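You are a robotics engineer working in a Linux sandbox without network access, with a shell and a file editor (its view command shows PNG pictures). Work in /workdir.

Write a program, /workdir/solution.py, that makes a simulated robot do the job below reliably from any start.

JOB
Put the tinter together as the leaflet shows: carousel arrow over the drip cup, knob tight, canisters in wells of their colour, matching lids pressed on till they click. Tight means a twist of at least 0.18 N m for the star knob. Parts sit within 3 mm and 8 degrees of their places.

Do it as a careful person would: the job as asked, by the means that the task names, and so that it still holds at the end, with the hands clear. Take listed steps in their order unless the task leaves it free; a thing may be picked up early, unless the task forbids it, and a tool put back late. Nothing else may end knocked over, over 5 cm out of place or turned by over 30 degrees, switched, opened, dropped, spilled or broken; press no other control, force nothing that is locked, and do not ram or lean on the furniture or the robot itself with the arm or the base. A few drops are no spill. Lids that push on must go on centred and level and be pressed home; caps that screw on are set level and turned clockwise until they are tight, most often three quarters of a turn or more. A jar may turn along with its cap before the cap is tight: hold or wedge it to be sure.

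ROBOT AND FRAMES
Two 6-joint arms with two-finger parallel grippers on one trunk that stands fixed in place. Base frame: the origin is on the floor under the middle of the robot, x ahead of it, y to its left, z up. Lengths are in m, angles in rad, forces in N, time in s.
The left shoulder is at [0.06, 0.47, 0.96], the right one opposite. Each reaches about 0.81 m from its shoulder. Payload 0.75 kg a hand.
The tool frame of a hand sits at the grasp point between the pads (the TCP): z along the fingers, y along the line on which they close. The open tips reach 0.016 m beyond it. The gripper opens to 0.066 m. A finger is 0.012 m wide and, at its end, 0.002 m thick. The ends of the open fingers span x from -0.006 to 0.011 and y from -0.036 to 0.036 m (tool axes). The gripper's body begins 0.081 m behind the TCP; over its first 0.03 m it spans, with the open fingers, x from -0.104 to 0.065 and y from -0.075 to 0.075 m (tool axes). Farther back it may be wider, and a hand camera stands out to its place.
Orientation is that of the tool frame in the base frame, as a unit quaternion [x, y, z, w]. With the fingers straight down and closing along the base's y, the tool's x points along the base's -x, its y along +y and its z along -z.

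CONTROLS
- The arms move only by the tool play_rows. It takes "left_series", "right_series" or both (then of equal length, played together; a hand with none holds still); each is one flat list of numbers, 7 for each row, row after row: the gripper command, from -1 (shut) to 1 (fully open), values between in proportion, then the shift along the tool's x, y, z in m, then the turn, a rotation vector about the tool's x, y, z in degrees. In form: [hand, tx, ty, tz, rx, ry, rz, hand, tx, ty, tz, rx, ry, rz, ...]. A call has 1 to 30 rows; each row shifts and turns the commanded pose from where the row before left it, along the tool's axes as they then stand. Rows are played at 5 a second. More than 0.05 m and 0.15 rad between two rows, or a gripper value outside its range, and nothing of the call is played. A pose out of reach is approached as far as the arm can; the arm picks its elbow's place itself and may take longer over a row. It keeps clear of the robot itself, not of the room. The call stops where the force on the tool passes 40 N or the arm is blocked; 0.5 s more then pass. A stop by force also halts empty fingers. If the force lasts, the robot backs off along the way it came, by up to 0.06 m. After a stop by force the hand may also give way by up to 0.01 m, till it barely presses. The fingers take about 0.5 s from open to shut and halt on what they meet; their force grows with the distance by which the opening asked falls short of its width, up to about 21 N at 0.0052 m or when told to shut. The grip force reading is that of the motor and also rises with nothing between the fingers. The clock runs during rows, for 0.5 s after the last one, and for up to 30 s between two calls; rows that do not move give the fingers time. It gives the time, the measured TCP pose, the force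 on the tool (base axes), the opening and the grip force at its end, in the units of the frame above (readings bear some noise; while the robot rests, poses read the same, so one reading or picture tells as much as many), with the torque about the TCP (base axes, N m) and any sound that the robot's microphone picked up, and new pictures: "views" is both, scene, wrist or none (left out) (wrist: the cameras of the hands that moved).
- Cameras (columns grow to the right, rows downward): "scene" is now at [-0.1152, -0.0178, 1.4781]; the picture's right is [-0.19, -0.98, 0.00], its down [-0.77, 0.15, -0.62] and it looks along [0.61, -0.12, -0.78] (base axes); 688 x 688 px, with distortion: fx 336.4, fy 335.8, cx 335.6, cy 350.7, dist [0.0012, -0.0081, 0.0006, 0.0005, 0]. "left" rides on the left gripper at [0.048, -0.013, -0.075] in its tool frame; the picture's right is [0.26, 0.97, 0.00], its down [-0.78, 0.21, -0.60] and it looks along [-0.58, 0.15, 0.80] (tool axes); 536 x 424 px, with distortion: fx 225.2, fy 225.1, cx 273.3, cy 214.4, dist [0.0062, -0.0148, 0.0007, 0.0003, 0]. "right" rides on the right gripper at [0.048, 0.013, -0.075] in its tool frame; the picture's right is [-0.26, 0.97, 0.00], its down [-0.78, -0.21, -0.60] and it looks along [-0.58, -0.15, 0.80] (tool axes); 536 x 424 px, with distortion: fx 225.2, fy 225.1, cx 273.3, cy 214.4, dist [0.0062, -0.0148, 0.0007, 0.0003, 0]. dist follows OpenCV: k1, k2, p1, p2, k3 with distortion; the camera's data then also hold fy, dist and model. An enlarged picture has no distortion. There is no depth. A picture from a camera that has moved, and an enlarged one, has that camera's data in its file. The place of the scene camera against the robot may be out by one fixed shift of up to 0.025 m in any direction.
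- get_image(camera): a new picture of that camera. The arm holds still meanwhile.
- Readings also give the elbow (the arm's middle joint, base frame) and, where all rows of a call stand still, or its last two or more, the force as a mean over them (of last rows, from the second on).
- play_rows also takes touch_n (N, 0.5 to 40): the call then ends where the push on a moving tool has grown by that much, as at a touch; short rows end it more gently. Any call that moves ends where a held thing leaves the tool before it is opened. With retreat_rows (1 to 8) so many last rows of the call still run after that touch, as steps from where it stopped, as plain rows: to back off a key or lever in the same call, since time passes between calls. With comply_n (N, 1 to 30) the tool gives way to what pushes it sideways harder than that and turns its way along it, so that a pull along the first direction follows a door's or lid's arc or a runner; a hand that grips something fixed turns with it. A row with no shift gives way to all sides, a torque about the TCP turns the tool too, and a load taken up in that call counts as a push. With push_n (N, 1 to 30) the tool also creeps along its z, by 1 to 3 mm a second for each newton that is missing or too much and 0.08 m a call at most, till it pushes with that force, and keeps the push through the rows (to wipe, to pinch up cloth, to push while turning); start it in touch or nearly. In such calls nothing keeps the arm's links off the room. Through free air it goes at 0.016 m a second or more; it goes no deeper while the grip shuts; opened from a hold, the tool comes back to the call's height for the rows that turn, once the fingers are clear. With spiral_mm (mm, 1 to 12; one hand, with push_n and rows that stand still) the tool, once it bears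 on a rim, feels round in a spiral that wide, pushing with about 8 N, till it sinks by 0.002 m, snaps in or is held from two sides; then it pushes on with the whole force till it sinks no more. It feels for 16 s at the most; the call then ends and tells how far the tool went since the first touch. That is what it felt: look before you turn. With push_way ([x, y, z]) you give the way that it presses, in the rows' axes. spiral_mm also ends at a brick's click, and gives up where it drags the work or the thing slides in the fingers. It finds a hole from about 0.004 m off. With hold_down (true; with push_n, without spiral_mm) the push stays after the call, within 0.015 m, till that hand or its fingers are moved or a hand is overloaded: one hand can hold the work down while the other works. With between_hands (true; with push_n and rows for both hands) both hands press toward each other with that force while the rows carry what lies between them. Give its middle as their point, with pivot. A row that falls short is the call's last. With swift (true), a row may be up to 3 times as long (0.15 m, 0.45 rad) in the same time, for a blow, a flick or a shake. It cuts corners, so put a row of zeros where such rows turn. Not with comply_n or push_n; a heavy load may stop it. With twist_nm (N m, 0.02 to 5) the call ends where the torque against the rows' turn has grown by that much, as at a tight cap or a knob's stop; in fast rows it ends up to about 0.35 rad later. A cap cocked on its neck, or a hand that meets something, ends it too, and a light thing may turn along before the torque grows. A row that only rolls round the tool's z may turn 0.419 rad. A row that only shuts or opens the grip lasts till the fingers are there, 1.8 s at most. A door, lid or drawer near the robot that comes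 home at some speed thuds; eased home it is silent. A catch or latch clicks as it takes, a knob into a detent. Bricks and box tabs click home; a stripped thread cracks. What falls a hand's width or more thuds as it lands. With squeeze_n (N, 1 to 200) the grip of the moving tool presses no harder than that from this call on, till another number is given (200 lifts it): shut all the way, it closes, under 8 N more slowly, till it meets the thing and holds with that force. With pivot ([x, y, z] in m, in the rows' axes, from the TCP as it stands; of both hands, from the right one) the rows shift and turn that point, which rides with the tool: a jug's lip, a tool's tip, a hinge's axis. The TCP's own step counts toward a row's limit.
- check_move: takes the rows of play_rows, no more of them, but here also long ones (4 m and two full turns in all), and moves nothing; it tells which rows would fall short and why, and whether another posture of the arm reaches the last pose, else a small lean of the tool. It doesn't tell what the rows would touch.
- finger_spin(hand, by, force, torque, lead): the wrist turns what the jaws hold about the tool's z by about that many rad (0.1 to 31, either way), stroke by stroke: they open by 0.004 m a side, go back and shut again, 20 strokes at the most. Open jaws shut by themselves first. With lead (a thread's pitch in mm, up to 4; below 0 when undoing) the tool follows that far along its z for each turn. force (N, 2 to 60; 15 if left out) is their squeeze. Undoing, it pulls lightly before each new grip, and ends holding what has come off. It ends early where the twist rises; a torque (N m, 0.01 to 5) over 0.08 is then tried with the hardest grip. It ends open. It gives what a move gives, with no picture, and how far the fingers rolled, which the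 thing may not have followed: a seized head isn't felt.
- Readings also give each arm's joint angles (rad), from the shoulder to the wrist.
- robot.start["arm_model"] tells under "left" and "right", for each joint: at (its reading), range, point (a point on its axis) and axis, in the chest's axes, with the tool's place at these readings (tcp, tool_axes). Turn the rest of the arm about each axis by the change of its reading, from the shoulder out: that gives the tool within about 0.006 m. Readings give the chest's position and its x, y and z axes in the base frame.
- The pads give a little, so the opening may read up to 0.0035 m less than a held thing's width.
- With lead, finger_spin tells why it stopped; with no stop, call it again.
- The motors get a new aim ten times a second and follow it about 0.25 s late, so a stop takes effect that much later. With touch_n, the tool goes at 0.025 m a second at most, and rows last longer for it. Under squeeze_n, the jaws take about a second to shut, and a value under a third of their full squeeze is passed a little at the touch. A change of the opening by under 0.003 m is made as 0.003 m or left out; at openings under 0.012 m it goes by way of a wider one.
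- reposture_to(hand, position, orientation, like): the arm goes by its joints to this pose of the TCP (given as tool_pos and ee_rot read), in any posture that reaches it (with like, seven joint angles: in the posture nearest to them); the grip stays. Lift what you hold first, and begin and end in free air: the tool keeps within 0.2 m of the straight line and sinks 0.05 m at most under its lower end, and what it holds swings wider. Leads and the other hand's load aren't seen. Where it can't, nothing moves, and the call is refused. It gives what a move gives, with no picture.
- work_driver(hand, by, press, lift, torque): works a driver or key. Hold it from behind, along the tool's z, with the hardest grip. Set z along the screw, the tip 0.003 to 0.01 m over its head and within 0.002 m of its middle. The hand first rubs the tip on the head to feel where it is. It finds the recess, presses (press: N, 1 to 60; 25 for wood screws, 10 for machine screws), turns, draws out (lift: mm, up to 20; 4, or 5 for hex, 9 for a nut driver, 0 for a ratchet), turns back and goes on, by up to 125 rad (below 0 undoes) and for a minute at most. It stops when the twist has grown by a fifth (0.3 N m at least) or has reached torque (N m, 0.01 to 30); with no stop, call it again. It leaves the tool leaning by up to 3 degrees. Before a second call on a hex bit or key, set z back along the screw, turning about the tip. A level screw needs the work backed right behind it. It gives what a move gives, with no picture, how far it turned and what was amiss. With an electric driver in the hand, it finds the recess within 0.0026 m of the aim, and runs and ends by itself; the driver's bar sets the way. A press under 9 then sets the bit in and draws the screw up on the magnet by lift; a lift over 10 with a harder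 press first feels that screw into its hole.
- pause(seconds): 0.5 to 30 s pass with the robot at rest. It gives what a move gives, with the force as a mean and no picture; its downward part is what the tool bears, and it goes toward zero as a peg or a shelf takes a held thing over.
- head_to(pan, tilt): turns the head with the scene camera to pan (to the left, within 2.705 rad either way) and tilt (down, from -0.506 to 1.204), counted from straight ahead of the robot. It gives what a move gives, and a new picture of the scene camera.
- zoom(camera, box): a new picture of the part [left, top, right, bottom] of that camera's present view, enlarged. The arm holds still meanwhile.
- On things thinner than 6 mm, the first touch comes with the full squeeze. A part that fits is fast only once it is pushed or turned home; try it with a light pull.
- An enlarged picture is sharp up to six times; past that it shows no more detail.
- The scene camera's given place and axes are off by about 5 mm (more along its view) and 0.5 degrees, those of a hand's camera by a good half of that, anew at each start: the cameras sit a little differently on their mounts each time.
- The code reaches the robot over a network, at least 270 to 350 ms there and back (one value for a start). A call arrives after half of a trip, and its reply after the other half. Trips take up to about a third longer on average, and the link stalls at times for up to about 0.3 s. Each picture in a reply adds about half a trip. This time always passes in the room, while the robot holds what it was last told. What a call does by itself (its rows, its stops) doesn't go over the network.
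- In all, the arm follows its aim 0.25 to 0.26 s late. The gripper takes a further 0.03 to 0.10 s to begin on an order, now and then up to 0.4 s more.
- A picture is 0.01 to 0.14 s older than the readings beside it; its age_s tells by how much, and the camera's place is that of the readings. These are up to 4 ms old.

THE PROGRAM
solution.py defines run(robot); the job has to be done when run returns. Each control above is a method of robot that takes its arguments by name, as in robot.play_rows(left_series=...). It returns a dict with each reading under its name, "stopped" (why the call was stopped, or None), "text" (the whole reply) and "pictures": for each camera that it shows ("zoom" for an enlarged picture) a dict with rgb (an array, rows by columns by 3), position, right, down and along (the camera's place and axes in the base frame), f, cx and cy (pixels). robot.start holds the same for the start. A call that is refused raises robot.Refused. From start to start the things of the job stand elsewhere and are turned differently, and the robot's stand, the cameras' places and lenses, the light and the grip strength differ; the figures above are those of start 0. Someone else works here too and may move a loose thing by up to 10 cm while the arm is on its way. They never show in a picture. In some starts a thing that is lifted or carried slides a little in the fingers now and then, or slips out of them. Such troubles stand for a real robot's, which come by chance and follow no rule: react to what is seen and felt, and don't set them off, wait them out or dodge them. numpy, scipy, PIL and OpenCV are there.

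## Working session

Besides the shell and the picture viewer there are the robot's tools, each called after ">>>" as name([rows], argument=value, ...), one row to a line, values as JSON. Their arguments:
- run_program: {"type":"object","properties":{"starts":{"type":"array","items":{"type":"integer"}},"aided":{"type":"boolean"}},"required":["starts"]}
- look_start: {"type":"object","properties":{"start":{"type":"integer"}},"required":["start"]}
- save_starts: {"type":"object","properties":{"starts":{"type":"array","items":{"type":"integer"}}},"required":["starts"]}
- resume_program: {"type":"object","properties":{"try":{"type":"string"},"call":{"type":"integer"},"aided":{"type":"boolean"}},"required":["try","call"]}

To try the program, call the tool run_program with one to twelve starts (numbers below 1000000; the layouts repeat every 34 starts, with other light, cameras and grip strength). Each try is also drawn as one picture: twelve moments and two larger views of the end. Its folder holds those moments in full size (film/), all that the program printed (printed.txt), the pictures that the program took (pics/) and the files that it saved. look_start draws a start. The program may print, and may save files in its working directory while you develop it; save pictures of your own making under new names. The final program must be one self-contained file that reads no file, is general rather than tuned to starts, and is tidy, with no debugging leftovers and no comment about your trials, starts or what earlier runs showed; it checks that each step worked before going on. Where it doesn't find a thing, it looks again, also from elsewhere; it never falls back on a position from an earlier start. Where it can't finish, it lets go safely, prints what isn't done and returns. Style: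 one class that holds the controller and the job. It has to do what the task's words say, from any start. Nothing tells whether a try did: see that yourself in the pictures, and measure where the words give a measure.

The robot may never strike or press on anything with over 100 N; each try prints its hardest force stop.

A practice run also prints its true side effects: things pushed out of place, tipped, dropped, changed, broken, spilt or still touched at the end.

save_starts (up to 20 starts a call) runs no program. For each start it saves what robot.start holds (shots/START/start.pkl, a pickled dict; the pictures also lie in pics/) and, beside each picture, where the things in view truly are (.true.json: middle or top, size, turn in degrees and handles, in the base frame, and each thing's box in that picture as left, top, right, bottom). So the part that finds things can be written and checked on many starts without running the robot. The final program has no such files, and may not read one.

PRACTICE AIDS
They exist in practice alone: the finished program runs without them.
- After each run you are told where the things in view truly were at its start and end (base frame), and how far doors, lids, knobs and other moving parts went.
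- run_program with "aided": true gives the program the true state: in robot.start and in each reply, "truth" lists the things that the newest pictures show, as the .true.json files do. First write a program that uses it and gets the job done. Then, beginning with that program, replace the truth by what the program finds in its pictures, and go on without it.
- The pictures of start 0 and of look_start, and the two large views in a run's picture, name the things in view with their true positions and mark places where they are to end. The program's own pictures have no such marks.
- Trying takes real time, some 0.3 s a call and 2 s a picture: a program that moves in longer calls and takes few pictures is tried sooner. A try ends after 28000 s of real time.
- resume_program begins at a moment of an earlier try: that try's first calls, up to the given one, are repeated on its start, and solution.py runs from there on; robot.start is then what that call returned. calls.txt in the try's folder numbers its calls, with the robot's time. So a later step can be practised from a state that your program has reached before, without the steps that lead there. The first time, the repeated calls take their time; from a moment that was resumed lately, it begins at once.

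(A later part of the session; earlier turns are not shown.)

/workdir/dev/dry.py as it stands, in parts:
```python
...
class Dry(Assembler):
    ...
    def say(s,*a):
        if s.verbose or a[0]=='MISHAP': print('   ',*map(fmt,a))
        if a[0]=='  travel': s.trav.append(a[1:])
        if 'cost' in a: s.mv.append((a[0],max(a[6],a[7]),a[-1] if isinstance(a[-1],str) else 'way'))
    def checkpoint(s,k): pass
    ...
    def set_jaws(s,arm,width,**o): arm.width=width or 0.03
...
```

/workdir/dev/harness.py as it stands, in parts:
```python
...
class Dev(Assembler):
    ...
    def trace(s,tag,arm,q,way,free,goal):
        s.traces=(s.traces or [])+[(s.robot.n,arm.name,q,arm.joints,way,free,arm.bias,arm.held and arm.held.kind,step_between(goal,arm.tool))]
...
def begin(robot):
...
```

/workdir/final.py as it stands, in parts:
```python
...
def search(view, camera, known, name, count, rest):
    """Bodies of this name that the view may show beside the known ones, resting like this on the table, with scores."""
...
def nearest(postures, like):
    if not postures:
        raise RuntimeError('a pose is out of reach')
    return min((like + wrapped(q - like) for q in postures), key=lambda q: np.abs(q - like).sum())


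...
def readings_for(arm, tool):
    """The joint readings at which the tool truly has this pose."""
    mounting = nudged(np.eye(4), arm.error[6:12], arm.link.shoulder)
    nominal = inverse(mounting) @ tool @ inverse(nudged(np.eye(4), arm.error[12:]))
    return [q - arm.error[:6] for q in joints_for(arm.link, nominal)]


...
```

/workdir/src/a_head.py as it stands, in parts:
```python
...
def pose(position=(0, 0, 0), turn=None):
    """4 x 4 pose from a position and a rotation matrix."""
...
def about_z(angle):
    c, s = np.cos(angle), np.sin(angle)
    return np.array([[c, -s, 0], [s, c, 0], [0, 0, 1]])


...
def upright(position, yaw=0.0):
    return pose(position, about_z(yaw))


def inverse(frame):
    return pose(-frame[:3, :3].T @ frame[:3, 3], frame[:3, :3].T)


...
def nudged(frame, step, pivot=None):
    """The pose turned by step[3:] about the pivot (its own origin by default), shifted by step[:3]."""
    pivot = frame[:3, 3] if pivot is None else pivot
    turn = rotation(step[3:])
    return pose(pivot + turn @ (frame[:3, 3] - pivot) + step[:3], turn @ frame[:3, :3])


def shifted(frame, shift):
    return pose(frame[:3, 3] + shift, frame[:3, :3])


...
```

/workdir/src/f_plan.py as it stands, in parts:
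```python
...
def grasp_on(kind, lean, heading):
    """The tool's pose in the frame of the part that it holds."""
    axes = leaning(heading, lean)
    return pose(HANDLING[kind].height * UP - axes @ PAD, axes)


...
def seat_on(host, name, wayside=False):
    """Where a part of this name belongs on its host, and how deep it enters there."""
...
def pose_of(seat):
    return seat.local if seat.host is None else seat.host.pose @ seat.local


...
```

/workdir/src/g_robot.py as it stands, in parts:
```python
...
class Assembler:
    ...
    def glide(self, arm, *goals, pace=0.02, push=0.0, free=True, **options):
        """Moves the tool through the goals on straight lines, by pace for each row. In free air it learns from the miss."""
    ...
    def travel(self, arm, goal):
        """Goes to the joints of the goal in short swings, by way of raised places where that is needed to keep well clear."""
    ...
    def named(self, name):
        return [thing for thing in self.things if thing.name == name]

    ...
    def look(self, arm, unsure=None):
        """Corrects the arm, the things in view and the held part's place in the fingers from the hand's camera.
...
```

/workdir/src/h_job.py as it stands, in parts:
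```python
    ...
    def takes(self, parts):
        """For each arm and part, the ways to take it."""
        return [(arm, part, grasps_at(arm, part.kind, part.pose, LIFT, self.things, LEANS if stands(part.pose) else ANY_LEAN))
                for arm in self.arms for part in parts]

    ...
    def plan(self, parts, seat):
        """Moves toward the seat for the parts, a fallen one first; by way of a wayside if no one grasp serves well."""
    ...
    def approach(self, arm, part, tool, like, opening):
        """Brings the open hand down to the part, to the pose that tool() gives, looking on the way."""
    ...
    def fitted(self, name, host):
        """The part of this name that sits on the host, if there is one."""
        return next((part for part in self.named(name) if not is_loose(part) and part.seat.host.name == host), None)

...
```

```bash
cd /workdir; sed -i "s/if 'cost' in a:/if len(a)>7 and isinstance(a[5],str) and a[5]=='cost':/" dev/dry.py; export OMP_NUM_THREADS=1 OPENBLAS_NUM_THREADS=1; timeout 550 python dev/dry.py 0 1 2 3 4 5 > /tmp/d1.txt 2>&1 & timeout 550 python dev/dry.py 6 7 8 9 10 11 12 13 14 > /tmp/d2.txt 2>&1; wait; cat /tmp/d1.txt /tmp/d2.txt | cut -c1-300 | head -70
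```

```text
0 runs/008_start102
The tinter is assembled.
   moves 25 swings 174 tight travels 0 high 4 54s [('carousel', 1.1, 'way'), ('stirrer', 1.2, 'way'), ('spacer', 1.6, 'way'), ('knob', 1.0, 'way'), ('stroke120', 1.4, 'final'), ('plunger', 4.6, 'final')]
1 runs/008_start103
The tinter is assembled.
   moves 28 swings 186 tight travels 0 high 2 63s [('carousel', 1.0, 'way'), ('green canister', 1.1, 'way'), ('blue lid', 1.9, 'way'), ('spacer', 1.6, 'way'), ('knob', 1.6, 'way'), ('stroke110', 1.4, 'final'), ('green canister', 1.2, 'way'), ('green lid', 4.7, 'final'), ('plunger', 2.0, 'way'), ('pl
2 runs/008_start104
The tinter is assembled.
   moves 26 swings 168 tight travels 0 high 2 57s [('carousel', 1.0, 'way'), ('blue lid', 2.2, 'way'), ('stirrer', 1.2, 'way'), ('spacer', 1.6, 'way'), ('knob', 1.3, 'way'), ('stroke120', 1.1, 'final'), ('plunger', 4.6, 'final')]
3 runs/009_start105
The tinter is assembled.
   moves 25 swings 193 tight travels 0 high 5 55s [('blue lid', 4.4, 'way'), ('stroke60', 1.6, 'final'), ('stirrer', 1.1, 'way'), ('green lid', 1.7, 'way'), ('plunger', 2.4, 'way')]
4 runs/009_start106
The tinter is assembled.
   moves 25 swings 178 tight travels 0 high 6 52s [('yellow canister', 1.2, 'way'), ('blue lid', 2.4, 'way'), ('stroke90', 1.8, 'final'), ('green lid', 1.9, 'way'), ('plunger', 2.1, 'way')]
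5 runs/009_start107
The tinter is assembled.
   moves 25 swings 174 tight travels 0 high 2 47s [('blue lid', 2.6, 'way'), ('spacer', 1.6, 'way'), ('knob', 1.0, 'way'), ('stroke120', 1.5, 'final'), ('green lid', 4.1, 'final'), ('plunger', 1.9, 'way'), ('plunger', 5.7, 'final')]
7 runs/009_start109
The tinter is assembled.
   moves 23 swings 159 tight travels 0 high 4 46s [('spacer', 1.6, 'way'), ('knob', 0.9, 'way'), ('stroke120', 1.1, 'final'), ('plunger', 4.6, 'final')]
8 runs/009_start110
The tinter is assembled.
   moves 26 swings 172 tight travels 0 high 2 66s [('green canister', 1.1, 'way'), ('blue lid', 2.1, 'way'), ('stirrer', 1.2, 'way'), ('spacer', 1.6, 'way'), ('knob', 1.0, 'way'), ('stroke120', 1.3, 'final'), ('plunger', 6.2, 'final')]
9 runs/009_start111
The tinter is assembled.
   moves 24 swings 168 tight travels 0 high 3 48s [('red lid', 2.4, 'way'), ('stroke90', 1.6, 'final'), ('green lid', 2.2, 'way'), ('plunger', 2.2, 'way')]
10 runs/009_start112
The tinter is assembled.
   moves 27 swings 203 tight travels 0 high 3 63s [('red lid', 3.6, 'way'), ('blue lid', 2.0, 'way'), ('stirrer', 1.5, 'way'), ('stroke70', 1.7, 'final'), ('green canister', 1.2, 'way'), ('green lid', 1.8, 'way'), ('plunger', 2.2, 'way')]
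11 runs/009_start113
The tinter is assembled.
   moves 27 swings 191 tight travels 0 high 2 61s [('carousel', 1.0, 'way'), ('blue lid', 2.0, 'way'), ('spacer', 1.6, 'way'), ('knob', 1.3, 'way'), ('stroke120', 1.4, 'final'), ('green canister', 1.5, 'way'), ('green lid', 4.2, 'final'), ('plunger', 1.7, 'way')]
12 023_start114
The tinter is assembled.
   moves 26 swings 181 tight travels 0 high 3 53s [('cup', 1.1, 'way'), ('blue lid', 2.0, 'way'), ('stirrer', 1.2, 'way'), ('spacer', 1.7, 'way'), ('knob', 0.9, 'way'), ('stroke120', 1.2, 'final'), ('plunger', 4.0, 'final')]
13 023_start115
The tinter is assembled.
   moves 25 swings 173 tight travels 0 high 5 43s [('blue lid', 2.3, 'way'), ('stroke80', 2.0, 'final'), ('stirrer', 1.1, 'way'), ('green lid', 2.0, 'way'), ('plunger', 2.3, 'way')]
14 023_start116
The tinter is assembled.
   moves 24 swings 178 tight travels 0 high 3 39s [('red lid', 2.4, 'way'), ('stroke90', 1.7, 'final'), ('green lid', 1.9, 'way'), ('plunger', 2.1, 'way')]
```

>>> run_program(starts=[105,139])

```text
start 105: the program ran to its end; ended at 1535 s after 938 calls; force stops 0; side effects: none; picture: runs/027_start105/film.png
truly, at the start (base frame, m): drip cup middle [0.382, 0.379, 0.756], turned -105.0 degrees; tinter carousel middle [0.564, 0.251, 0.757], turned -89.0 degrees; brass spacer middle [0.506, 0.408, 0.744], turned -94.0 degrees; red tint canister middle [0.362, -0.301, 0.777], turned 12.0 degrees; tint stirrer middle [0.643, -0.166, 0.794], turned -31.0 degrees; pump plunger middle [0.743, -0.211, 0.799], turned -96.0 degrees; yellow tint canister middle [0.338, -0.035, 0.777], turned 38.0 degrees; tint stirrer middle [0.607, -0.235, 0.794], turned -16.0 degrees; pump plunger middle [0.737, -0.261, 0.799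], turned -96.0 degrees; blue tint canister middle [0.418, -0.418, 0.777], turned 6.0 degrees; tint stirrer middle [0.656, -0.324, 0.794], turned -13.0 degrees; pump plunger middle [0.732, -0.311, 0.799], turned -96.0 degrees; green tint canister middle [0.44, -0.16, 0.777], turned -34.0 degrees; tint stirrer middle [0.602, -0.397, 0.794], turned 31.0 degrees; pump plunger middle [0.726, -0.361, 0.799], turned -96.0 degrees; star knob middle [0.57, 0.436, 0.754], turned -72.0 degrees
truly, at the end (base frame, m): drip cup middle [0.45, -0.01, 0.764], turned 175.0 degrees; tinter carousel middle [0.54, -0.01, 0.827], turned -90.0 degrees; brass spacer middle [0.54, -0.01, 0.848], turned -176.0 degrees; red tint canister middle [0.491, 0.04, 0.853], turned 135.0 degrees; tint stirrer middle [0.499, -0.051, 0.874], turned -10.0 degrees; pump plunger middle [0.473, -0.078, 0.873], turned -68.0 degrees; yellow tint canister middle [0.49, -0.06, 0.853], turned -135.0 degrees; tint stirrer middle [0.582, -0.052, 0.874], turned -14.0 degrees; pump plunger middle [0.608, -0.078, 0.873], turned -76.0 degrees; blue tint canister middle [0.59, -0.061, 0.853], turned -45.0 degrees; tint stirrer middle [0.5, 0.032, 0.874], turned 23.0 degrees; pump plunger middle [0.474, 0.057, 0.873], turned -78.0 degrees; green tint canister middle [0.59, 0.04, 0.853], turned 46.0 degrees; tint stirrer middle [0.581, 0.031, 0.874], turned 40.0 degrees; pump plunger middle [0.608, 0.057, 0.873], turned -60.0 degrees; star knob middle [0.54, -0.01, 0.867], turned -119.0 degrees
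Fitting the cup: the cup is not where it was.
The tinter is assembled.

start 139: the program ran to its end; ended at 1473 s after 958 calls; force stops 0; side effects: none; picture: runs/027_start139/film.png
truly, at the start (base frame, m): drip cup middle [0.382, 0.379, 0.756], turned -105.0 degrees; tinter carousel middle [0.564, 0.251, 0.757], turned -89.0 degrees; brass spacer middle [0.506, 0.408, 0.744], turned -94.0 degrees; red tint canister middle [0.362, -0.301, 0.777], turned 12.0 degrees; tint stirrer middle [0.643, -0.166, 0.794], turned -31.0 degrees; pump plunger middle [0.743, -0.211, 0.799], turned -96.0 degrees; yellow tint canister middle [0.338, -0.035, 0.777], turned 38.0 degrees; tint stirrer middle [0.607, -0.235, 0.794], turned -16.0 degrees; pump plunger middle [0.737, -0.261, 0.799], turned -96.0 degrees; blue tint canister middle [0.418, -0.418, 0.777], turned 6.0 degrees; tint stirrer middle [0.656, -0.324, 0.794], turned -13.0 degrees; pump plunger middle [0.732, -0.311, 0.799], turned -96.0 degrees; green tint canister middle [0.44, -0.16, 0.777], turned -34.0 degrees; tint stirrer middle [0.602, -0.397, 0.794], turned 31.0 degrees; pump plunger middle [0.726, -0.361, 0.799], turned -96.0 degrees; star knob middle [0.57, 0.436, 0.754], turned -72.0 degrees
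truly, at the end (base frame, m): drip cup middle [0.45, -0.01, 0.764], turned 175.0 degrees; tinter carousel middle [0.54, -0.01, 0.827], turned -90.0 degrees; brass spacer middle [0.54, -0.01, 0.848], turned -175.0 degrees; red tint canister middle [0.487, 0.042, 0.853], turned 136.0 degrees; tint stirrer middle [0.497, -0.052, 0.874], turned -11.0 degrees; pump plunger middle [0.471, -0.078, 0.873], turned -68.0 degrees; yellow tint canister middle [0.489, -0.061, 0.853], turned -135.0 degrees; tint stirrer middle [0.581, -0.051, 0.874], turned -15.0 degrees; pump plunger middle [0.607, -0.076, 0.873], turned -64.0 degrees; blue tint canister middle [0.59, -0.059, 0.853], turned -45.0 degrees; tint stirrer middle [0.495, 0.034, 0.874], turned 20.0 degrees; pump plunger middle [0.469, 0.059, 0.873], turned -72.0 degrees; green tint canister middle [0.589, 0.041, 0.853], turned 45.0 degrees; tint stirrer middle [0.58, 0.033, 0.874], turned 86.0 degrees; pump plunger middle [0.606, 0.058, 0.873], turned -58.0 degrees; star knob middle [0.54, -0.01, 0.867], turned -105.0 degrees
Fitting the red lid: the red lid does not go into its place.
The tinter is assembled.
```

```bash
cd /workdir; grep -n "red lid\|MISHAP\|checkpoint\|pressed\|  left\|refused" runs/027_start139/trace.txt | sed -n '/checkpoint 12/,/checkpoint 16/p' | grep -v look | cut -c1-130; grep -h "PECK.* lid 6.8" runs/027_start105/trace.txt | cut -c1-100; grep -c refused runs/027*/trace.txt
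```

```text
291:507 t816 == checkpoint 12
305:530 t850   left [-0.3 -0.0 -0.7 0.6 -0.5 -0.0] 54 0.89
337:571 t910   left [-0.0 0.4 0.6 -2.0 -0.4 -0.0] 45 0.29
341:578 t921   pressed 25  [1.1 -0.6 4.5 -4.2 -2.2 3.6]
342:579 t925   pressed 34 snap [1.2 -0.5 3.0 -7.7 -5.1 1.2]
343:580 t927 == checkpoint 13
344:580 t927 red lid right lean/heading [40.0 0.0] 240.00 cost 1.89 2.47 final
357:601 t957   PECK red lid 44.00 0 [-2.4 0.5 37.1 -1.5 2.2 -0.5]
361:605 t963   PECK red lid 6.80 0 [-0.8 1.4 7.9 6.9 -3.8 -0.7]
365:609 t968   PECK red lid 6.80 1 [-0.4 0.7 8.0 1.8 -4.7 3.2]
369:613 t974   PECK red lid 6.80 2 [-0.3 1.2 8.0 1.0 -8.1 1.8]
373:617 t979   PECK red lid 6.80 3 [1.4 0.8 8.3 2.8 -6.7 -0.1]
377:621 t985   PECK red lid 6.80 4 [-2.1 2.3 8.6 7.7 -3.9 0.9]
381:625 t990   PECK red lid 6.80 5 [2.8 1.7 7.7 3.2 -7.1 2.0]
385:629 t996   PECK red lid 6.80 6 [-0.3 0.3 5.8 7.5 -2.7 -2.3]
389:633 t1001   PECK red lid 6.80 7 [0.7 2.3 8.1 1.8 -10.4 -1.1]
393:637 t1006   PECK red lid 6.80 8 [3.1 0.4 8.0 8.8 -9.7 0.1]
397:641 t1012   PECK red lid 6.80 9 [-4.0 1.9 8.7 7.2 -7.0 1.6]
401:645 t1018   PECK red lid 6.80 10 [-0.7 5.3 8.2 9.8 -9.8 5.0]
405:649 t1023   PECK red lid 6.80 11 [0.2 -0.5 7.8 7.8 -7.5 -3.2]
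409:653 t1029   PECK red lid 6.80 12 [-3.7 4.4 7.9 8.6 -7.5 3.5]
410:653 t1029 MISHAP the red lid does not go into its place
417:666 t1046   left [-0.7 0.0 -0.4 0.4 -0.6 0.0] 65 0.66
427:674 t1054   survey red lid 54 0.72 0.59 False
442:674 t1054 red lid right lean/heading [40.0 0.0] 240.00 cost 1.90 2.45 final
454:693 t1083   PECK red lid 44.00 0 [-2.8 0.6 35.3 -2.8 -1.0 2.6]
458:697 t1088   PECK red lid 6.80 0 [-0.1 1.5 7.7 6.0 -7.7 -3.6]
462:701 t1094   PECK red lid 6.80 1 [1.2 0.6 7.9 5.4 -15.2 -1.2]
466:705 t1099   PECK red lid 6.80 2 [0.8 1.5 8.0 6.4 -11.1 -0.5]
470:709 t1104   PECK red lid 6.80 3 [-0.5 0.1 3.5 2.3 -1.8 1.1]
476:717 t1115   left [0.3 0.7 3.5 0.1 -0.1 0.0] 41 0.98
480:724 t1127   pressed 25  [-0.0 0.8 5.4 6.3 -4.9 -0.3]
481:725 t1130   pressed 34 snap [0.0 0.4 4.1 5.9 -0.5 -0.4]
482:726 t1132 == checkpoint 14
513:767 t1190   left [-0.2 0.5 3.5 0.3 -0.7 -0.0] 46 0.87
517:774 t1202   pressed 25  [0.5 -0.0 5.2 8.2 -6.6 -5.0]
518:775 t1205   pressed 34  [-0.6 -0.4 5.8 4.3 -4.7 3.5]
519:776 t1208   pressed 44 snap [-0.2 -0.6 4.2 1.2 -5.8 -0.4]
520:777 t1210 == checkpoint 15
543:807 t1251   left [0.6 0.1 3.6 1.0 4.0 -0.0] 48 0.98
547:814 t1263   pressed 25 snap [0.8 -0.9 3.9 4.7 -4.5 -1.9]
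548:815 t1265 == checkpoint 16
636 t1053   PECK green lid 6.80 0 [0.1 -0.6 2.6 -6.6 -3.4 -1.6]
681 t1129   PECK red lid 6.80 0 [0.8 1.0 7.0 3.8 -9.2 7.8]
685 t1135   PECK red lid 6.80 1 [0.8 0.2 3.6 3.3 -1.4 -2.3]
727 t1204   PECK blue lid 6.80 0 [1.2 0.8 3.5 5.9 -3.2 -1.1]
766 t1266   PECK yellow lid 6.80 0 [1.7 0.2 7.3 8.6 0.0 4.1]
770 t1272   PECK yellow lid 6.80 1 [2.1 1.2 7.4 14.4 -2.0 3.8]
774 t1278   PECK yellow lid 6.80 2 [1.4 1.7 4.1 6.1 0.1 3.5]
778 t1284   PECK yellow lid 6.80 3 [0.7 0.6 3.7 7.1 0.9 2.4]
runs/027_start105/trace.txt:5
runs/027_start139/trace.txt:3
```

```bash
cd /workdir; python - <<'E'
import glob,re,collections,numpy as np
S=collections.defaultdict(list); rows=[]
for f in sorted(glob.glob('runs/02[1-7]*/trace.txt')):
    last=None; ab=None
    for l in open(f):
        m=re.search(r'above ([\d.]+) \[(.*)\]',l)
        if m: ab=np.array(m[2].split(),float)
        m=re.search(r'PECK (?:\w+ )?(\w+) ([\d.]+) (\d+) \[(.*)\]',l)
        if m:
            k=(m[1],m[2]); v=np.array(m[4].split(),float)
            if int(m[3])==0: S[k].append(1)
            else: S[k][-1]+=1
            if k==('lid','6.80'): rows.append((f[5:17],int(m[3]),ab,v))
for k,v in S.items(): print(k,v)
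for r in rows:
    if r[1]<2: print(r[0],r[1],r[2],r[3][:3],'OK' if r[3][2]<4.5 else '')
E
```

```text
('cup', '4.70') [1, 1, 1, 2, 1, 1]
('carousel', '55.00') [1, 1, 1, 1, 1]
('carousel', '36.00') [2, 5, 1, 13, 1]
('carousel', '6.60') [1, 1, 1, 1, 1]
('spacer', '21.00') [1, 1, 1, 1, 1]
('spacer', '4.00') [1, 1, 1, 1, 1]
('knob', '4.60') [1, 1, 2, 3, 1]
('canister', '10.60') [3, 1, 1, 1, 1, 4, 1, 1, 1, 1, 1, 1, 1, 1, 1, 1, 1, 1, 1, 1]
('stirrer', '70.00') [1, 1, 1, 1, 1, 1, 1, 1, 1, 1, 1, 1, 1, 1, 1, 1, 1, 1, 1, 1]
('lid', '44.00') [1, 1, 1, 1, 1, 1, 1, 1, 1, 1, 1, 1, 1, 1, 1, 1, 1, 1, 1, 1, 1]
('lid', '6.80') [2, 7, 1, 2, 1, 1, 1, 7, 4, 1, 1, 1, 1, 2, 1, 4, 3, 13, 4, 3, 1]
('plunger', '55.00') [1, 1, 1, 1, 2, 1, 1, 1, 1, 1, 1, 1, 1, 1, 1, 1, 1, 1, 1, 1]
023_start114 0 [ 1.2  0.1 14.   3.1 -4.3  5.6] [0.9 1.6 6.9] 
023_start114 1 [ 0.4 -0.9 11.7  2.1  5.1 -5.9] [0.5 0.4 3.1] OK
023_start114 0 [ 0.1  0.4 12.2  2.8 -5.5 -0. ] [1.5 0.6 7.1] 
023_start114 1 [-0.5 -0.2 12.4 -0.5 -3.7 -1.3] [1.2 0.6 7.1] 
023_start114 0 [ 0.4 -1.5 13.3  7.6 -2.8  0.4] [-0.  -1.4  1.7] OK
023_start115 0 [-0.2  0.4 14.4 -1.5 -4.1  5. ] [ 0.4 -0.8  4.4] OK
023_start115 1 [-0.5  0.1 10.3 -1.4 -0.1  3.3] [ 0.5 -1.   3.8] OK
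023_start115 0 [-0.1  2.2 14.4  5.7 -6.   5.5] [-0.1  0.6  2.8] OK
023_start115 0 [-0.4  1.  13.6  1.5 -0.   2.9] [0.2 1.  3. ] OK
023_start115 0 [-0.1  1.4 13.   0.7  3.7  9.1] [-0.1  0.6  2.8] OK
023_start116 0 [ 0.5  0.  14.3 -2.4 -3.2 -0.5] [ 0.9 -0.5  5.6] 
023_start116 1 [ 1.1  0.3 14.2 -0.1 -3.8 -0.4] [ 2.4 -0.3  5.9] 
023_start116 0 [-2.7 -0.  12.6 -1.7  9.9  5.4] [0.6 0.8 6.7] 
023_start116 1 [-1.2  1.3 12.1  5.3  0.9  6.5] [-1.   1.3  7.1] 
023_start116 0 [ 0.1 -1.3 13.5  2.5 -2.9  7.3] [0.8 0.  3.1] OK
023_start116 0 [-0.5 -0.4 13.7  3.3  5.1  2.7] [0.1 1.  3.4] OK
026_start114 0 [-1.2 -0.6 11.7 -2.8  2.1  2. ] [-0.1  0.4  3.2] OK
027_start105 0 [ 0.3 -0.8 13.  -3.9 -3.2 -2.4] [ 0.1 -0.6  2.6] OK
027_start105 0 [-0.5  0.4 14.9  2.3  1.2  4.4] [0.8 1.  7. ] 
027_start105 1 [-0.9 -0.3 13.5 -1.8  8.3 -1.8] [0.8 0.2 3.6] OK
027_start105 0 [ 1.  -0.5 14.1  3.9 -1.3 -3.4] [1.2 0.8 3.5] OK
027_start105 0 [ 1.8  0.2 13.3  3.8  6.1 -0.8] [1.7 0.2 7.3] 
027_start105 1 [ 1.  -0.4 12.8 -2.8  6.7  8. ] [2.1 1.2 7.4] 
027_start139 0 [-0.1 -1.4 14.8 -3.1 -0.3 -1.7] [ 1.1 -1.1  6.3] 
027_start139 1 [-1.1  0.6 14.3  5.5  8.3  0.7] [ 1.  -1.1  6.3] 
027_start139 0 [-2.3  0.5 13.1  0.8  3.5 -1. ] [-0.8  1.4  7.9] 
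027_start139 1 [-2.1  2.5 14.5  3.8  8.6  3.2] [-0.4  0.7  8. ] 
027_start139 0 [-2.2  0.4 12.2 -0.1 -2.1  0.5] [-0.1  1.5  7.7] 
027_start139 1 [-1.7  0.2 11.3  0.5  7.3 -0.1] [1.2 0.6 7.9] 
027_start139 0 [-1.1 -0.4 14.   1.4 -1.2 -2.6] [1.9 0.9 5.7] 
027_start139 1 [-1.  -1.5 13.  -7.1  3.3  2.6] [0.9 0.3 6.2] 
027_start139 0 [-0.  -0.9 13.2  0.8 -1.8 -0.7] [ 0.6 -0.3  3.4] OK
```

```bash
cd /workdir; echo '{"until":14,"try":"023_start114","call":574}' > dev/cfg.json; cat > solution.py <<'E'
exec(open('/workdir/dev/harness.py').read())
def run(robot):
    job,step,cfg=begin(robot)
    part=job.named('red canister')[0]; seat=part.seat; home=pose_of(seat)
    def tell(tag):
        r=job.robot.get_image(camera=arm.name)
        T={t['name']:t for t in r['truth']}; c=np.array(T['red tint canister']['centre']); y=T['red tint canister']['yaw']
        c=c-0.0115*np.array([np.cos(y*DEG),np.sin(y*DEG),0])-np.array([.54,-.21,0])
        print(tag,(about_z(-135*DEG)@c*1e3-[60,0,0]).round(1),y,'seen',(inverse(home)@part.pose)[:2,3].round(4)*1e3)
    stir=job.fitted('stirrer','red canister')
    ways=[(w[0],a,w) for a,_,ws in job.takes([part]) for w in ws]
    _,arm,way=min(ways,key=lambda o:o[0])
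    grasp=lambda: part.pose@grasp_on('canister',*way[1:3])
    for ang in (0,35,90,180,-35,-90):
        job.approach(arm,part,grasp,way[3:],.062)
        job.set_jaws(arm,0,squeeze_n=200)
        d=home[:3,:3]@about_z(ang*DEG)[:,0]
        goal=home@grasp_on('canister',*way[1:3])
        job.glide(arm,shifted(goal,.003*UP),shifted(goal,.003*UP+.007*d),shifted(goal,.007*d),pace=.003,free=False)
        tell('held %d'%ang)
        job.set_jaws(arm,.066)
        job.glide(arm,shifted(arm.tool,.045*UP),pace=.012)
        job.look(arm,part); part.pose=upright([*part.pose[:2,3],home[2,3]],np.arctan2(part.pose[1,0],part.pose[0,0])); job.look(arm)
        tell('left %d'%ang)
E
```

```text
(no output)
```

>>> resume_program(try="023_start114", call=574, aided=true)

```text
start 114: the program ran to its end; ended at 1087 s after 88 calls; force stops 0; side effects: none; picture: runs/028_start114/film.png
truly, at the start (base frame, m): drip cup middle [0.419, 0.243, 0.756], turned -103.0 degrees; tinter carousel middle [0.55, 0.025, 0.757], turned -107.0 degrees; brass spacer middle [0.506, 0.254, 0.744], turned -102.0 degrees; red tint canister middle [0.429, -0.505, 0.777], turned -1.0 degrees; tint stirrer middle [0.62, -0.31, 0.794], turned 30.0 degrees; pump plunger middle [0.748, -0.391, 0.799], turned -84.0 degrees; yellow tint canister middle [0.33, -0.32, 0.777], turned -32.0 degrees; tint stirrer middle [0.635, -0.436, 0.794], turned 1.0 degrees; pump plunger middle [0.753, -0.441, 0.799], turned -84.0 degrees; blue tint canister middle [0.439, -0.61, 0.777], turned 21.0 degrees; tint stirrer middle [0.661, -0.498, 0.794], turned -10.0 degrees; pump plunger middle [0.759, -0.49, 0.799], turned -84.0 degrees; green tint canister middle [0.359, -0.44, 0.777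], turned 0.0 degrees; tint stirrer middle [0.606, -0.596, 0.794], turned -31.0 degrees; pump plunger middle [0.764, -0.54, 0.799], turned -84.0 degrees; star knob middle [0.574, 0.244, 0.754], turned -75.0 degrees
truly, at the end (base frame, m): drip cup middle [0.449, -0.21, 0.764], turned -148.0 degrees; tinter carousel middle [0.54, -0.21, 0.827], turned -89.0 degrees; brass spacer middle [0.54, -0.21, 0.848], turned -164.0 degrees; red tint canister middle [0.489, -0.159, 0.853], turned 136.0 degrees; tint stirrer middle [0.583, -0.165, 0.874], turned 43.0 degrees; pump plunger middle [0.748, -0.391, 0.799], turned -84.0 degrees; yellow tint canister middle [0.49, -0.261, 0.853], turned -134.0 degrees; tint stirrer middle [0.499, -0.252, 0.874], turned 18.0 degrees; pump plunger middle [0.753, -0.441, 0.799], turned -84.0 degrees; blue tint canister middle [0.591, -0.26, 0.853], turned -44.0 degrees; tint stirrer middle [0.583, -0.252, 0.874], turned 17.0 degrees; pump plunger middle [0.759, -0.49, 0.799], turned -84.0 degrees; green tint canister middle [0.591, -0.157, 0.853], turned 46.0 degrees; tint stirrer middle [0.497, -0.166, 0.874], turned 13.0 degrees; pump plunger middle [0.764, -0.54, 0.799], turned -84.0 degrees; star knob middle [0.54, -0.21, 0.867], turned 150.0 degrees
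held 0 [  0.6   1.4 854. ] 135.0 seen [-0.9 -0.7]
left 0 [  0.6   1.4 853. ] 135.0 seen [-0.2  0.6]
held 35 [  0.6   1.6 856. ] 134.0 seen [-0.2  0.8]
left 35 [  0.6   0.  853. ] 135.0 seen [-0.6  0.2]
held 90 [  0.6   1.4 856. ] 135.0 seen [-0.7  0.2]
left 90 [  0.6   0.  853. ] 135.0 seen [-0.5  0.2]
held 180 [ -0.8  -0.2 854. ] 136.0 seen [-0.5  0.1]
left 180 [ -0.8  -0.2 853. ] 136.0 seen [-1.5 -0.2]
held -35 [  2.   0. 854.] 135.0 seen [-1.4 -0.2]
left -35 [  2.   0. 853.] 135.0 seen [0.6 0.1]
held -90 [  1.3  -0.7 854. ] 135.0 seen [0.7 0.1]
left -90 [  0.6  -0.2 853. ] 136.0 seen [ 0.  -0.2]
```

```bash
cd /workdir; cat > solution.py <<'E'
exec(open('/workdir/dev/harness.py').read())
def run(robot):
    job,step,cfg=begin(robot); job.pictures=False
    can=job.named('red canister')[0]; seat=seat_on(can,'red lid')
    cost,take,put,arm,part,seat=min(job.plan(job.named('red lid'),seat),key=lambda m:m[0])
    job.take(arm,part,take); turn=put[2]-take[2]
    frame=lambda: pose_of(seat)@upright([0,0,0],turn)
    def over(h,aside=0.,tilt=0.):
        f=nudged(shifted(frame(),h*UP+aside),np.r_[0,0,0,tilt*arm.tool[:3,1]]); return f@inverse(arm.grip)
    job.travel(arm,nearest(readings_for(arm,over(seat.depth+HOVER)),put[3:])); job.look(arm)
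    job.glide(arm,over(seat.depth+8*MM),pace=8*MM); job.look(arm)
    job.glide(arm,over(46*MM),over(38*MM),pace=3*MM,free=False); job.look(arm)
    m=6.8*MM; c0=can.pose[:3,3].copy()
    for mode in ('plain','tilt','tilt-'):
        res=[]
        for k in range(9):
            aside=about_z(k*np.pi/4)[0]*1.3*MM*(k>0)
            job.glide(arm,over(m+6*MM,aside),pace=8*MM,free=False); job.look(arm)
            if mode=='plain': job.glide(arm,over(m+2*MM,aside),over(m-6*MM,aside),pace=3*MM,free=False)
            else:
                t=6*DEG*(1 if mode=='tilt' else -1); high=np.cross(UP,arm.tool[:3,1])*np.sign(t)
                job.glide(arm,over(m+4*MM,aside+1.5*MM*high,t),over(m-2*MM,aside+1.5*MM*high,t),over(m-3*MM,aside-1*MM*high,t*.7),over(m-6*MM,aside),pace=2*MM,free=False)
            job.look(arm); res.append(round((part.pose[2,3]-frame()[2,3])*1e3,1))
        print(mode,[float(x) for x in res],((can.pose[:3,3]-c0)*1e3).round(1),flush=True)
E
```

```text
(no output)
```

>>> resume_program(try="023_start114", call=574)

```text
start 114: the program ran to its end; ended at 1172 s after 131 calls; force stops 0; side effects: ct can red is still touched; ct lid red is still touched; picture: runs/029_start114/film.png
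truly, at the start (base frame, m): drip cup middle [0.419, 0.243, 0.756], turned -103.0 degrees; tinter carousel middle [0.55, 0.025, 0.757], turned -107.0 degrees; brass spacer middle [0.506, 0.254, 0.744], turned -102.0 degrees; red tint canister middle [0.429, -0.505, 0.777], turned -1.0 degrees; tint stirrer middle [0.62, -0.31, 0.794], turned 30.0 degrees; pump plunger middle [0.748, -0.391, 0.799], turned -84.0 degrees; yellow tint canister middle [0.33, -0.32, 0.777], turned -32.0 degrees; tint stirrer middle [0.635, -0.436, 0.794], turned 1.0 degrees; pump plunger middle [0.753, -0.441, 0.799], turned -84.0 degrees; blue tint canister middle [0.439, -0.61, 0.777], turned 21.0 degrees; tint stirrer middle [0.661, -0.498, 0.794], turned -10.0 degrees; pump plunger middle [0.759, -0.49, 0.799], turned -84.0 degrees; green tint canister middle [0.359, -0.44, 0.777], turned 0.0 degrees; tint stirrer middle [0.606, -0.596, 0.794], turned -31.0 degrees; pump plunger middle [0.764, -0.54, 0.799], turned -84.0 degrees; star knob middle [0.574, 0.244, 0.754], turned -75.0 degrees
truly, at the end (base frame, m): drip cup middle [0.449, -0.21, 0.764], turned -148.0 degrees; tinter carousel middle [0.54, -0.21, 0.827], turned -89.0 degrees; brass spacer middle [0.54, -0.21, 0.848], turned -164.0 degrees; red tint canister middle [0.491, -0.16, 0.854], turned 136.0 degrees; tint stirrer middle [0.583, -0.165, 0.874], turned 43.0 degrees; pump plunger middle [0.748, -0.391, 0.799], turned -84.0 degrees; yellow tint canister middle [0.49, -0.261, 0.853], turned -134.0 degrees; tint stirrer middle [0.499, -0.252, 0.874], turned 18.0 degrees; pump plunger middle [0.753, -0.441, 0.799], turned -84.0 degrees; blue tint canister middle [0.591, -0.26, 0.853], turned -44.0 degrees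; pump plunger middle [0.759, -0.49, 0.799], turned -84.0 degrees; green tint canister middle [0.591, -0.157, 0.853], turned 46.0 degrees; tint stirrer middle [0.5, -0.168, 0.874], turned 13.0 degrees; pump plunger middle [0.764, -0.54, 0.799], turned -84.0 degrees; star knob middle [0.54, -0.21, 0.867], turned 150.0 degrees; red canister lid middle [0.5, -0.168, 0.897], turned -130.0 degrees
plain [7.3, 3.1, 3.1, 6.8, 7.6, 7.4, 7.6, 7.6, 7.6] [ 0.3 -0.8  0. ]
tilt [3.1, 6.8, 7.8, 7.3, 6.0, 5.5, 5.5, 5.4, 4.8] [-0.3 -0.3  0. ]
tilt- [4.9, 5.0, 5.5, 5.6, 5.8, 5.4, 5.7, 5.6, 5.7] [ 0.1 -0.2  0. ]
```

```bash
cd /workdir; grep -h "PECK carousel\|above 36" runs/027_start105/trace.txt runs/023_start115/trace.txt | cut -c1-100; grep  "PECK carousel 36.00 12" runs/02*/trace.txt; grep -h "PECK.*canister" runs/023_start114/trace.txt runs/023_start115/trace.txt | cut -c1-100
```

```text
100 t160   PECK carousel 55.00 0 [0.0 -0.8 48.9 -0.5 -3.6 -5.2]
102 t162   above 36.00 [-0.6 -0.5 41.1 -1.3 1.6 -2.5]
104 t165   PECK carousel 36.00 0 [0.4 0.1 34.2 31.7 19.7 -1.1]
106 t167   above 36.00 [1.1 0.0 44.1 -0.3 -2.5 0.9]
108 t170   PECK carousel 36.00 1 [0.9 0.1 34.9 16.4 7.1 2.1]
110 t173   above 36.00 [0.5 0.4 43.9 14.5 5.8 -0.3]
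112 t176   PECK carousel 36.00 2 [1.6 0.4 35.7 -3.4 -8.1 -0.1]
114 t178   above 36.00 [-0.4 -0.3 39.2 5.3 3.7 0.0]
116 t181   PECK carousel 36.00 3 [0.6 -1.7 36.2 4.3 -0.6 -1.2]
118 t183   above 36.00 [0.6 -0.3 43.2 0.3 -5.0 -3.2]
120 t186   PECK carousel 36.00 4 [-0.4 -0.7 34.9 -4.4 -5.3 -4.9]
122 t188   above 36.00 [2.1 1.7 41.0 0.9 5.4 -3.0]
124 t192   PECK carousel 36.00 5 [1.4 0.0 35.4 -1.8 -2.2 1.2]
126 t194   above 36.00 [-0.8 -1.7 42.4 3.2 -4.5 -0.5]
128 t197   PECK carousel 36.00 6 [1.3 -1.5 36.4 15.9 4.0 6.7]
130 t199   above 36.00 [1.5 2.2 44.4 6.0 -1.2 1.8]
132 t202   PECK carousel 36.00 7 [0.1 0.5 34.4 -8.4 -4.8 -2.6]
134 t205   above 36.00 [1.7 -0.1 40.0 -0.9 2.1 2.2]
136 t208   PECK carousel 36.00 8 [2.9 -1.6 37.8 4.4 -3.0 -1.1]
138 t210   above 36.00 [-0.2 -0.8 43.7 4.6 0.9 2.0]
140 t213   PECK carousel 36.00 9 [-0.4 -0.8 34.9 -6.6 -8.5 0.2]
142 t215   above 36.00 [2.4 3.0 42.1 -0.3 -3.3 2.9]
144 t218   PECK carousel 36.00 10 [2.0 -0.4 36.6 -10.1 -4.7 -0.5]
146 t220   above 36.00 [0.4 -1.4 40.7 3.2 3.7 -0.1]
148 t223   PECK carousel 36.00 11 [1.9 -2.9 37.3 14.3 2.6 -1.7]
150 t225   above 36.00 [0.2 2.5 44.0 21.1 10.7 5.9]
152 t229   PECK carousel 36.00 12 [-0.9 0.7 30.7 -6.7 -4.9 -0.0]
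156 t234   PECK carousel 6.60 0 [-0.3 0.1 0.2 0.8 0.8 -3.1]
77 t125   PECK carousel 55.00 0 [0.1 -0.6 48.7 0.5 0.5 1.5]
79 t127   above 36.00 [-0.9 -0.4 41.3 1.6 1.9 -1.6]
81 t130   PECK carousel 36.00 0 [0.1 0.1 33.6 27.4 11.7 7.6]
83 t132   above 36.00 [-1.3 -0.0 42.1 22.2 7.1 5.4]
85 t135   PECK carousel 36.00 1 [-0.5 -1.0 34.0 42.8 14.8 12.4]
87 t138   above 36.00 [0.1 0.9 41.8 19.7 4.1 7.9]
89 t140   PECK carousel 36.00 2 [0.2 -0.7 33.6 27.3 5.0 15.0]
91 t143   above 36.00 [1.1 -0.7 40.4 15.0 2.5 7.2]
93 t146   PECK carousel 36.00 3 [0.6 -1.8 34.3 40.5 6.5 19.9]
95 t148   above 36.00 [-1.2 -0.0 41.8 26.4 0.3 7.3]
97 t151   PECK carousel 36.00 4 [-1.1 -0.2 29.3 -7.0 -6.2 3.9]
101 t156   PECK carousel 6.60 0 [0.5 -0.2 0.6 0.5 -2.7 0.7]
runs/027_start105/trace.txt:152 t229   PECK carousel 36.00 12 [-0.9 0.7 30.7 -6.7 -4.9 -0.0]
339 t617   PECK green canister 10.60 0 [1.9 -0.8 8.6 8.9 -0.9 0.7]
343 t622   PECK green canister 10.60 1 [1.6 -0.2 8.1 0.1 -9.6 -2.5]
347 t627   PECK green canister 10.60 2 [1.9 0.1 7.9 -3.5 -15.3 -1.1]
374 t665   PECK red canister 10.60 0 [0.0 1.1 5.5 2.9 -5.7 0.9]
398 t700   PECK blue canister 10.60 0 [1.5 -1.3 4.8 2.7 0.7 2.6]
424 t737   PECK yellow canister 10.60 0 [-0.6 0.2 4.1 5.8 1.1 5.1]
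291 t546   PECK green canister 10.60 0 [1.1 -0.2 6.9 2.3 2.1 6.1]
316 t583   PECK red canister 10.60 0 [1.9 0.9 8.7 2.8 -8.9 -2.1]
320 t588   PECK red canister 10.60 1 [1.6 0.6 8.3 2.0 -8.0 -7.3]
324 t593   PECK red canister 10.60 2 [1.4 1.1 8.5 -1.0 -8.1 -1.9]
328 t598   PECK red canister 10.60 3 [1.0 -0.4 6.4 1.2 -1.6 -5.8]
353 t634   PECK blue canister 10.60 0 [0.2 -0.2 3.9 4.6 2.1 -0.5]
380 t674   PECK yellow canister 10.60 0 [0.8 -0.1 5.1 -0.5 -0.6 -0.2]
```

```bash
cd /workdir; python - <<'E'
s=open('solution.py').read()
a=s.index("    for mode in")
s=s[:a]+'''    H=lambda: (part.pose[:3,3]-frame()[:3,3])
    for mode in ('learn','rub','learn','rub'):
        aside=np.zeros(3); out=[]
        for k in range(7):
            job.glide(arm,over(m+6*MM,aside),pace=8*MM,free=False); job.look(arm)
            job.glide(arm,over(m+2*MM,aside),over(m-5*MM,aside),pace=3*MM,free=False); job.look(arm)
            e=H(); out.append(' %.1f,%.1f:%.1f'%tuple(e*1e3))
            if e[2]>4.5*MM:
                if mode=='learn': aside=aside-0.6*e*[1,1,0]
                else:
                    job.glide(arm,*(over(m-3*MM,about_z(a)[0]*min(a/3,2)*MM) for a in np.arange(0,13,.7)),over(m-5*MM),pace=3*MM,free=False); job.look(arm)
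                    out[-1]+='>%.1f,%.1f:%.1f'%tuple(H()*1e3)
        print(mode,*out,((can.pose[:3,3]-c0)*1e3).round(1),flush=True)
'''
open('solution.py','w').write(s)
E
```

```text
(no output)
```

>>> resume_program(try="023_start114", call=574)

```text
start 114: the program ran to its end; ended at 1232 s after 157 calls; force stops 0; side effects: ct can red is still touched; ct lid red is still touched; picture: runs/030_start114/film.png
truly, at the start (base frame, m): drip cup middle [0.419, 0.243, 0.756], turned -103.0 degrees; tinter carousel middle [0.55, 0.025, 0.757], turned -107.0 degrees; brass spacer middle [0.506, 0.254, 0.744], turned -102.0 degrees; red tint canister middle [0.429, -0.505, 0.777], turned -1.0 degrees; tint stirrer middle [0.62, -0.31, 0.794], turned 30.0 degrees; pump plunger middle [0.748, -0.391, 0.799], turned -84.0 degrees; yellow tint canister middle [0.33, -0.32, 0.777], turned -32.0 degrees; tint stirrer middle [0.635, -0.436, 0.794], turned 1.0 degrees; pump plunger middle [0.753, -0.441, 0.799], turned -84.0 degrees; blue tint canister middle [0.439, -0.61, 0.777], turned 21.0 degrees; tint stirrer middle [0.661, -0.498, 0.794], turned -10.0 degrees; pump plunger middle [0.759, -0.49, 0.799], turned -84.0 degrees; green tint canister middle [0.359, -0.44, 0.777], turned 0.0 degrees; tint stirrer middle [0.606, -0.596, 0.794], turned -31.0 degrees; pump plunger middle [0.764, -0.54, 0.799], turned -84.0 degrees; star knob middle [0.574, 0.244, 0.754], turned -75.0 degrees
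truly, at the end (base frame, m): drip cup middle [0.449, -0.21, 0.764], turned -148.0 degrees; tinter carousel middle [0.54, -0.21, 0.827], turned -89.0 degrees; brass spacer middle [0.54, -0.21, 0.848], turned -164.0 degrees; red tint canister middle [0.489, -0.159, 0.853], turned 136.0 degrees; tint stirrer middle [0.583, -0.165, 0.874], turned 43.0 degrees; pump plunger middle [0.748, -0.391, 0.799], turned -84.0 degrees; yellow tint canister middle [0.49, -0.261, 0.853], turned -134.0 degrees; tint stirrer middle [0.499, -0.252, 0.874], turned 18.0 degrees; pump plunger middle [0.753, -0.441, 0.799], turned -84.0 degrees; blue tint canister middle [0.591, -0.26, 0.853], turned -44.0 degrees; pump plunger middle [0.759, -0.49, 0.799], turned -84.0 degrees; green tint canister middle [0.591, -0.157, 0.853], turned 46.0 degrees; tint stirrer middle [0.497, -0.167, 0.874], turned 22.0 degrees; pump plunger middle [0.764, -0.54, 0.799], turned -84.0 degrees; star knob middle [0.54, -0.21, 0.867], turned 150.0 degrees; red canister lid middle [0.498, -0.167, 0.895], turned -133.0 degrees
learn  -0.0,0.1:3.3  0.7,0.1:7.7  -0.3,0.2:3.3  0.3,-0.4:3.3  0.5,-0.1:7.9  0.8,-0.2:8.0  0.3,0.4:7.9 [ 0.5 -0.8  0. ]
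rub  0.9,0.5:7.9>2.3,1.2:8.2  1.4,-0.6:8.2>2.2,0.8:8.1  1.8,0.0:7.9>2.0,0.8:8.2  1.5,0.3:8.2>1.8,1.2:8.3  0.5,0.8:8.0>1.7,1.5:8.2  1.4,0.4:8.0>2.0,1.5:8.2  -0.1,-0.3:3.3 [ 0.6 -0.4  0. ]
learn  0.6,-0.1:8.0  -0.2,0.6:8.1  0.5,0.2:8.2  0.4,0.6:8.1  -0.5,-0.5:3.4  -0.6,-0.1:3.3  -0.7,-0.6:3.3 [-0.  -0.9  0. ]
rub  -0.3,-0.1:3.3  0.9,0.4:8.1>1.5,0.8:8.3  0.1,0.7:8.1>1.5,1.6:8.4  0.1,0.0:8.2>0.9,1.0:8.2  -0.4,0.8:8.2>1.0,1.6:8.4  -0.3,0.7:8.0>0.8,1.9:8.3  -0.4,0.4:3.3 [ 0.6 -0.3  0. ]
```

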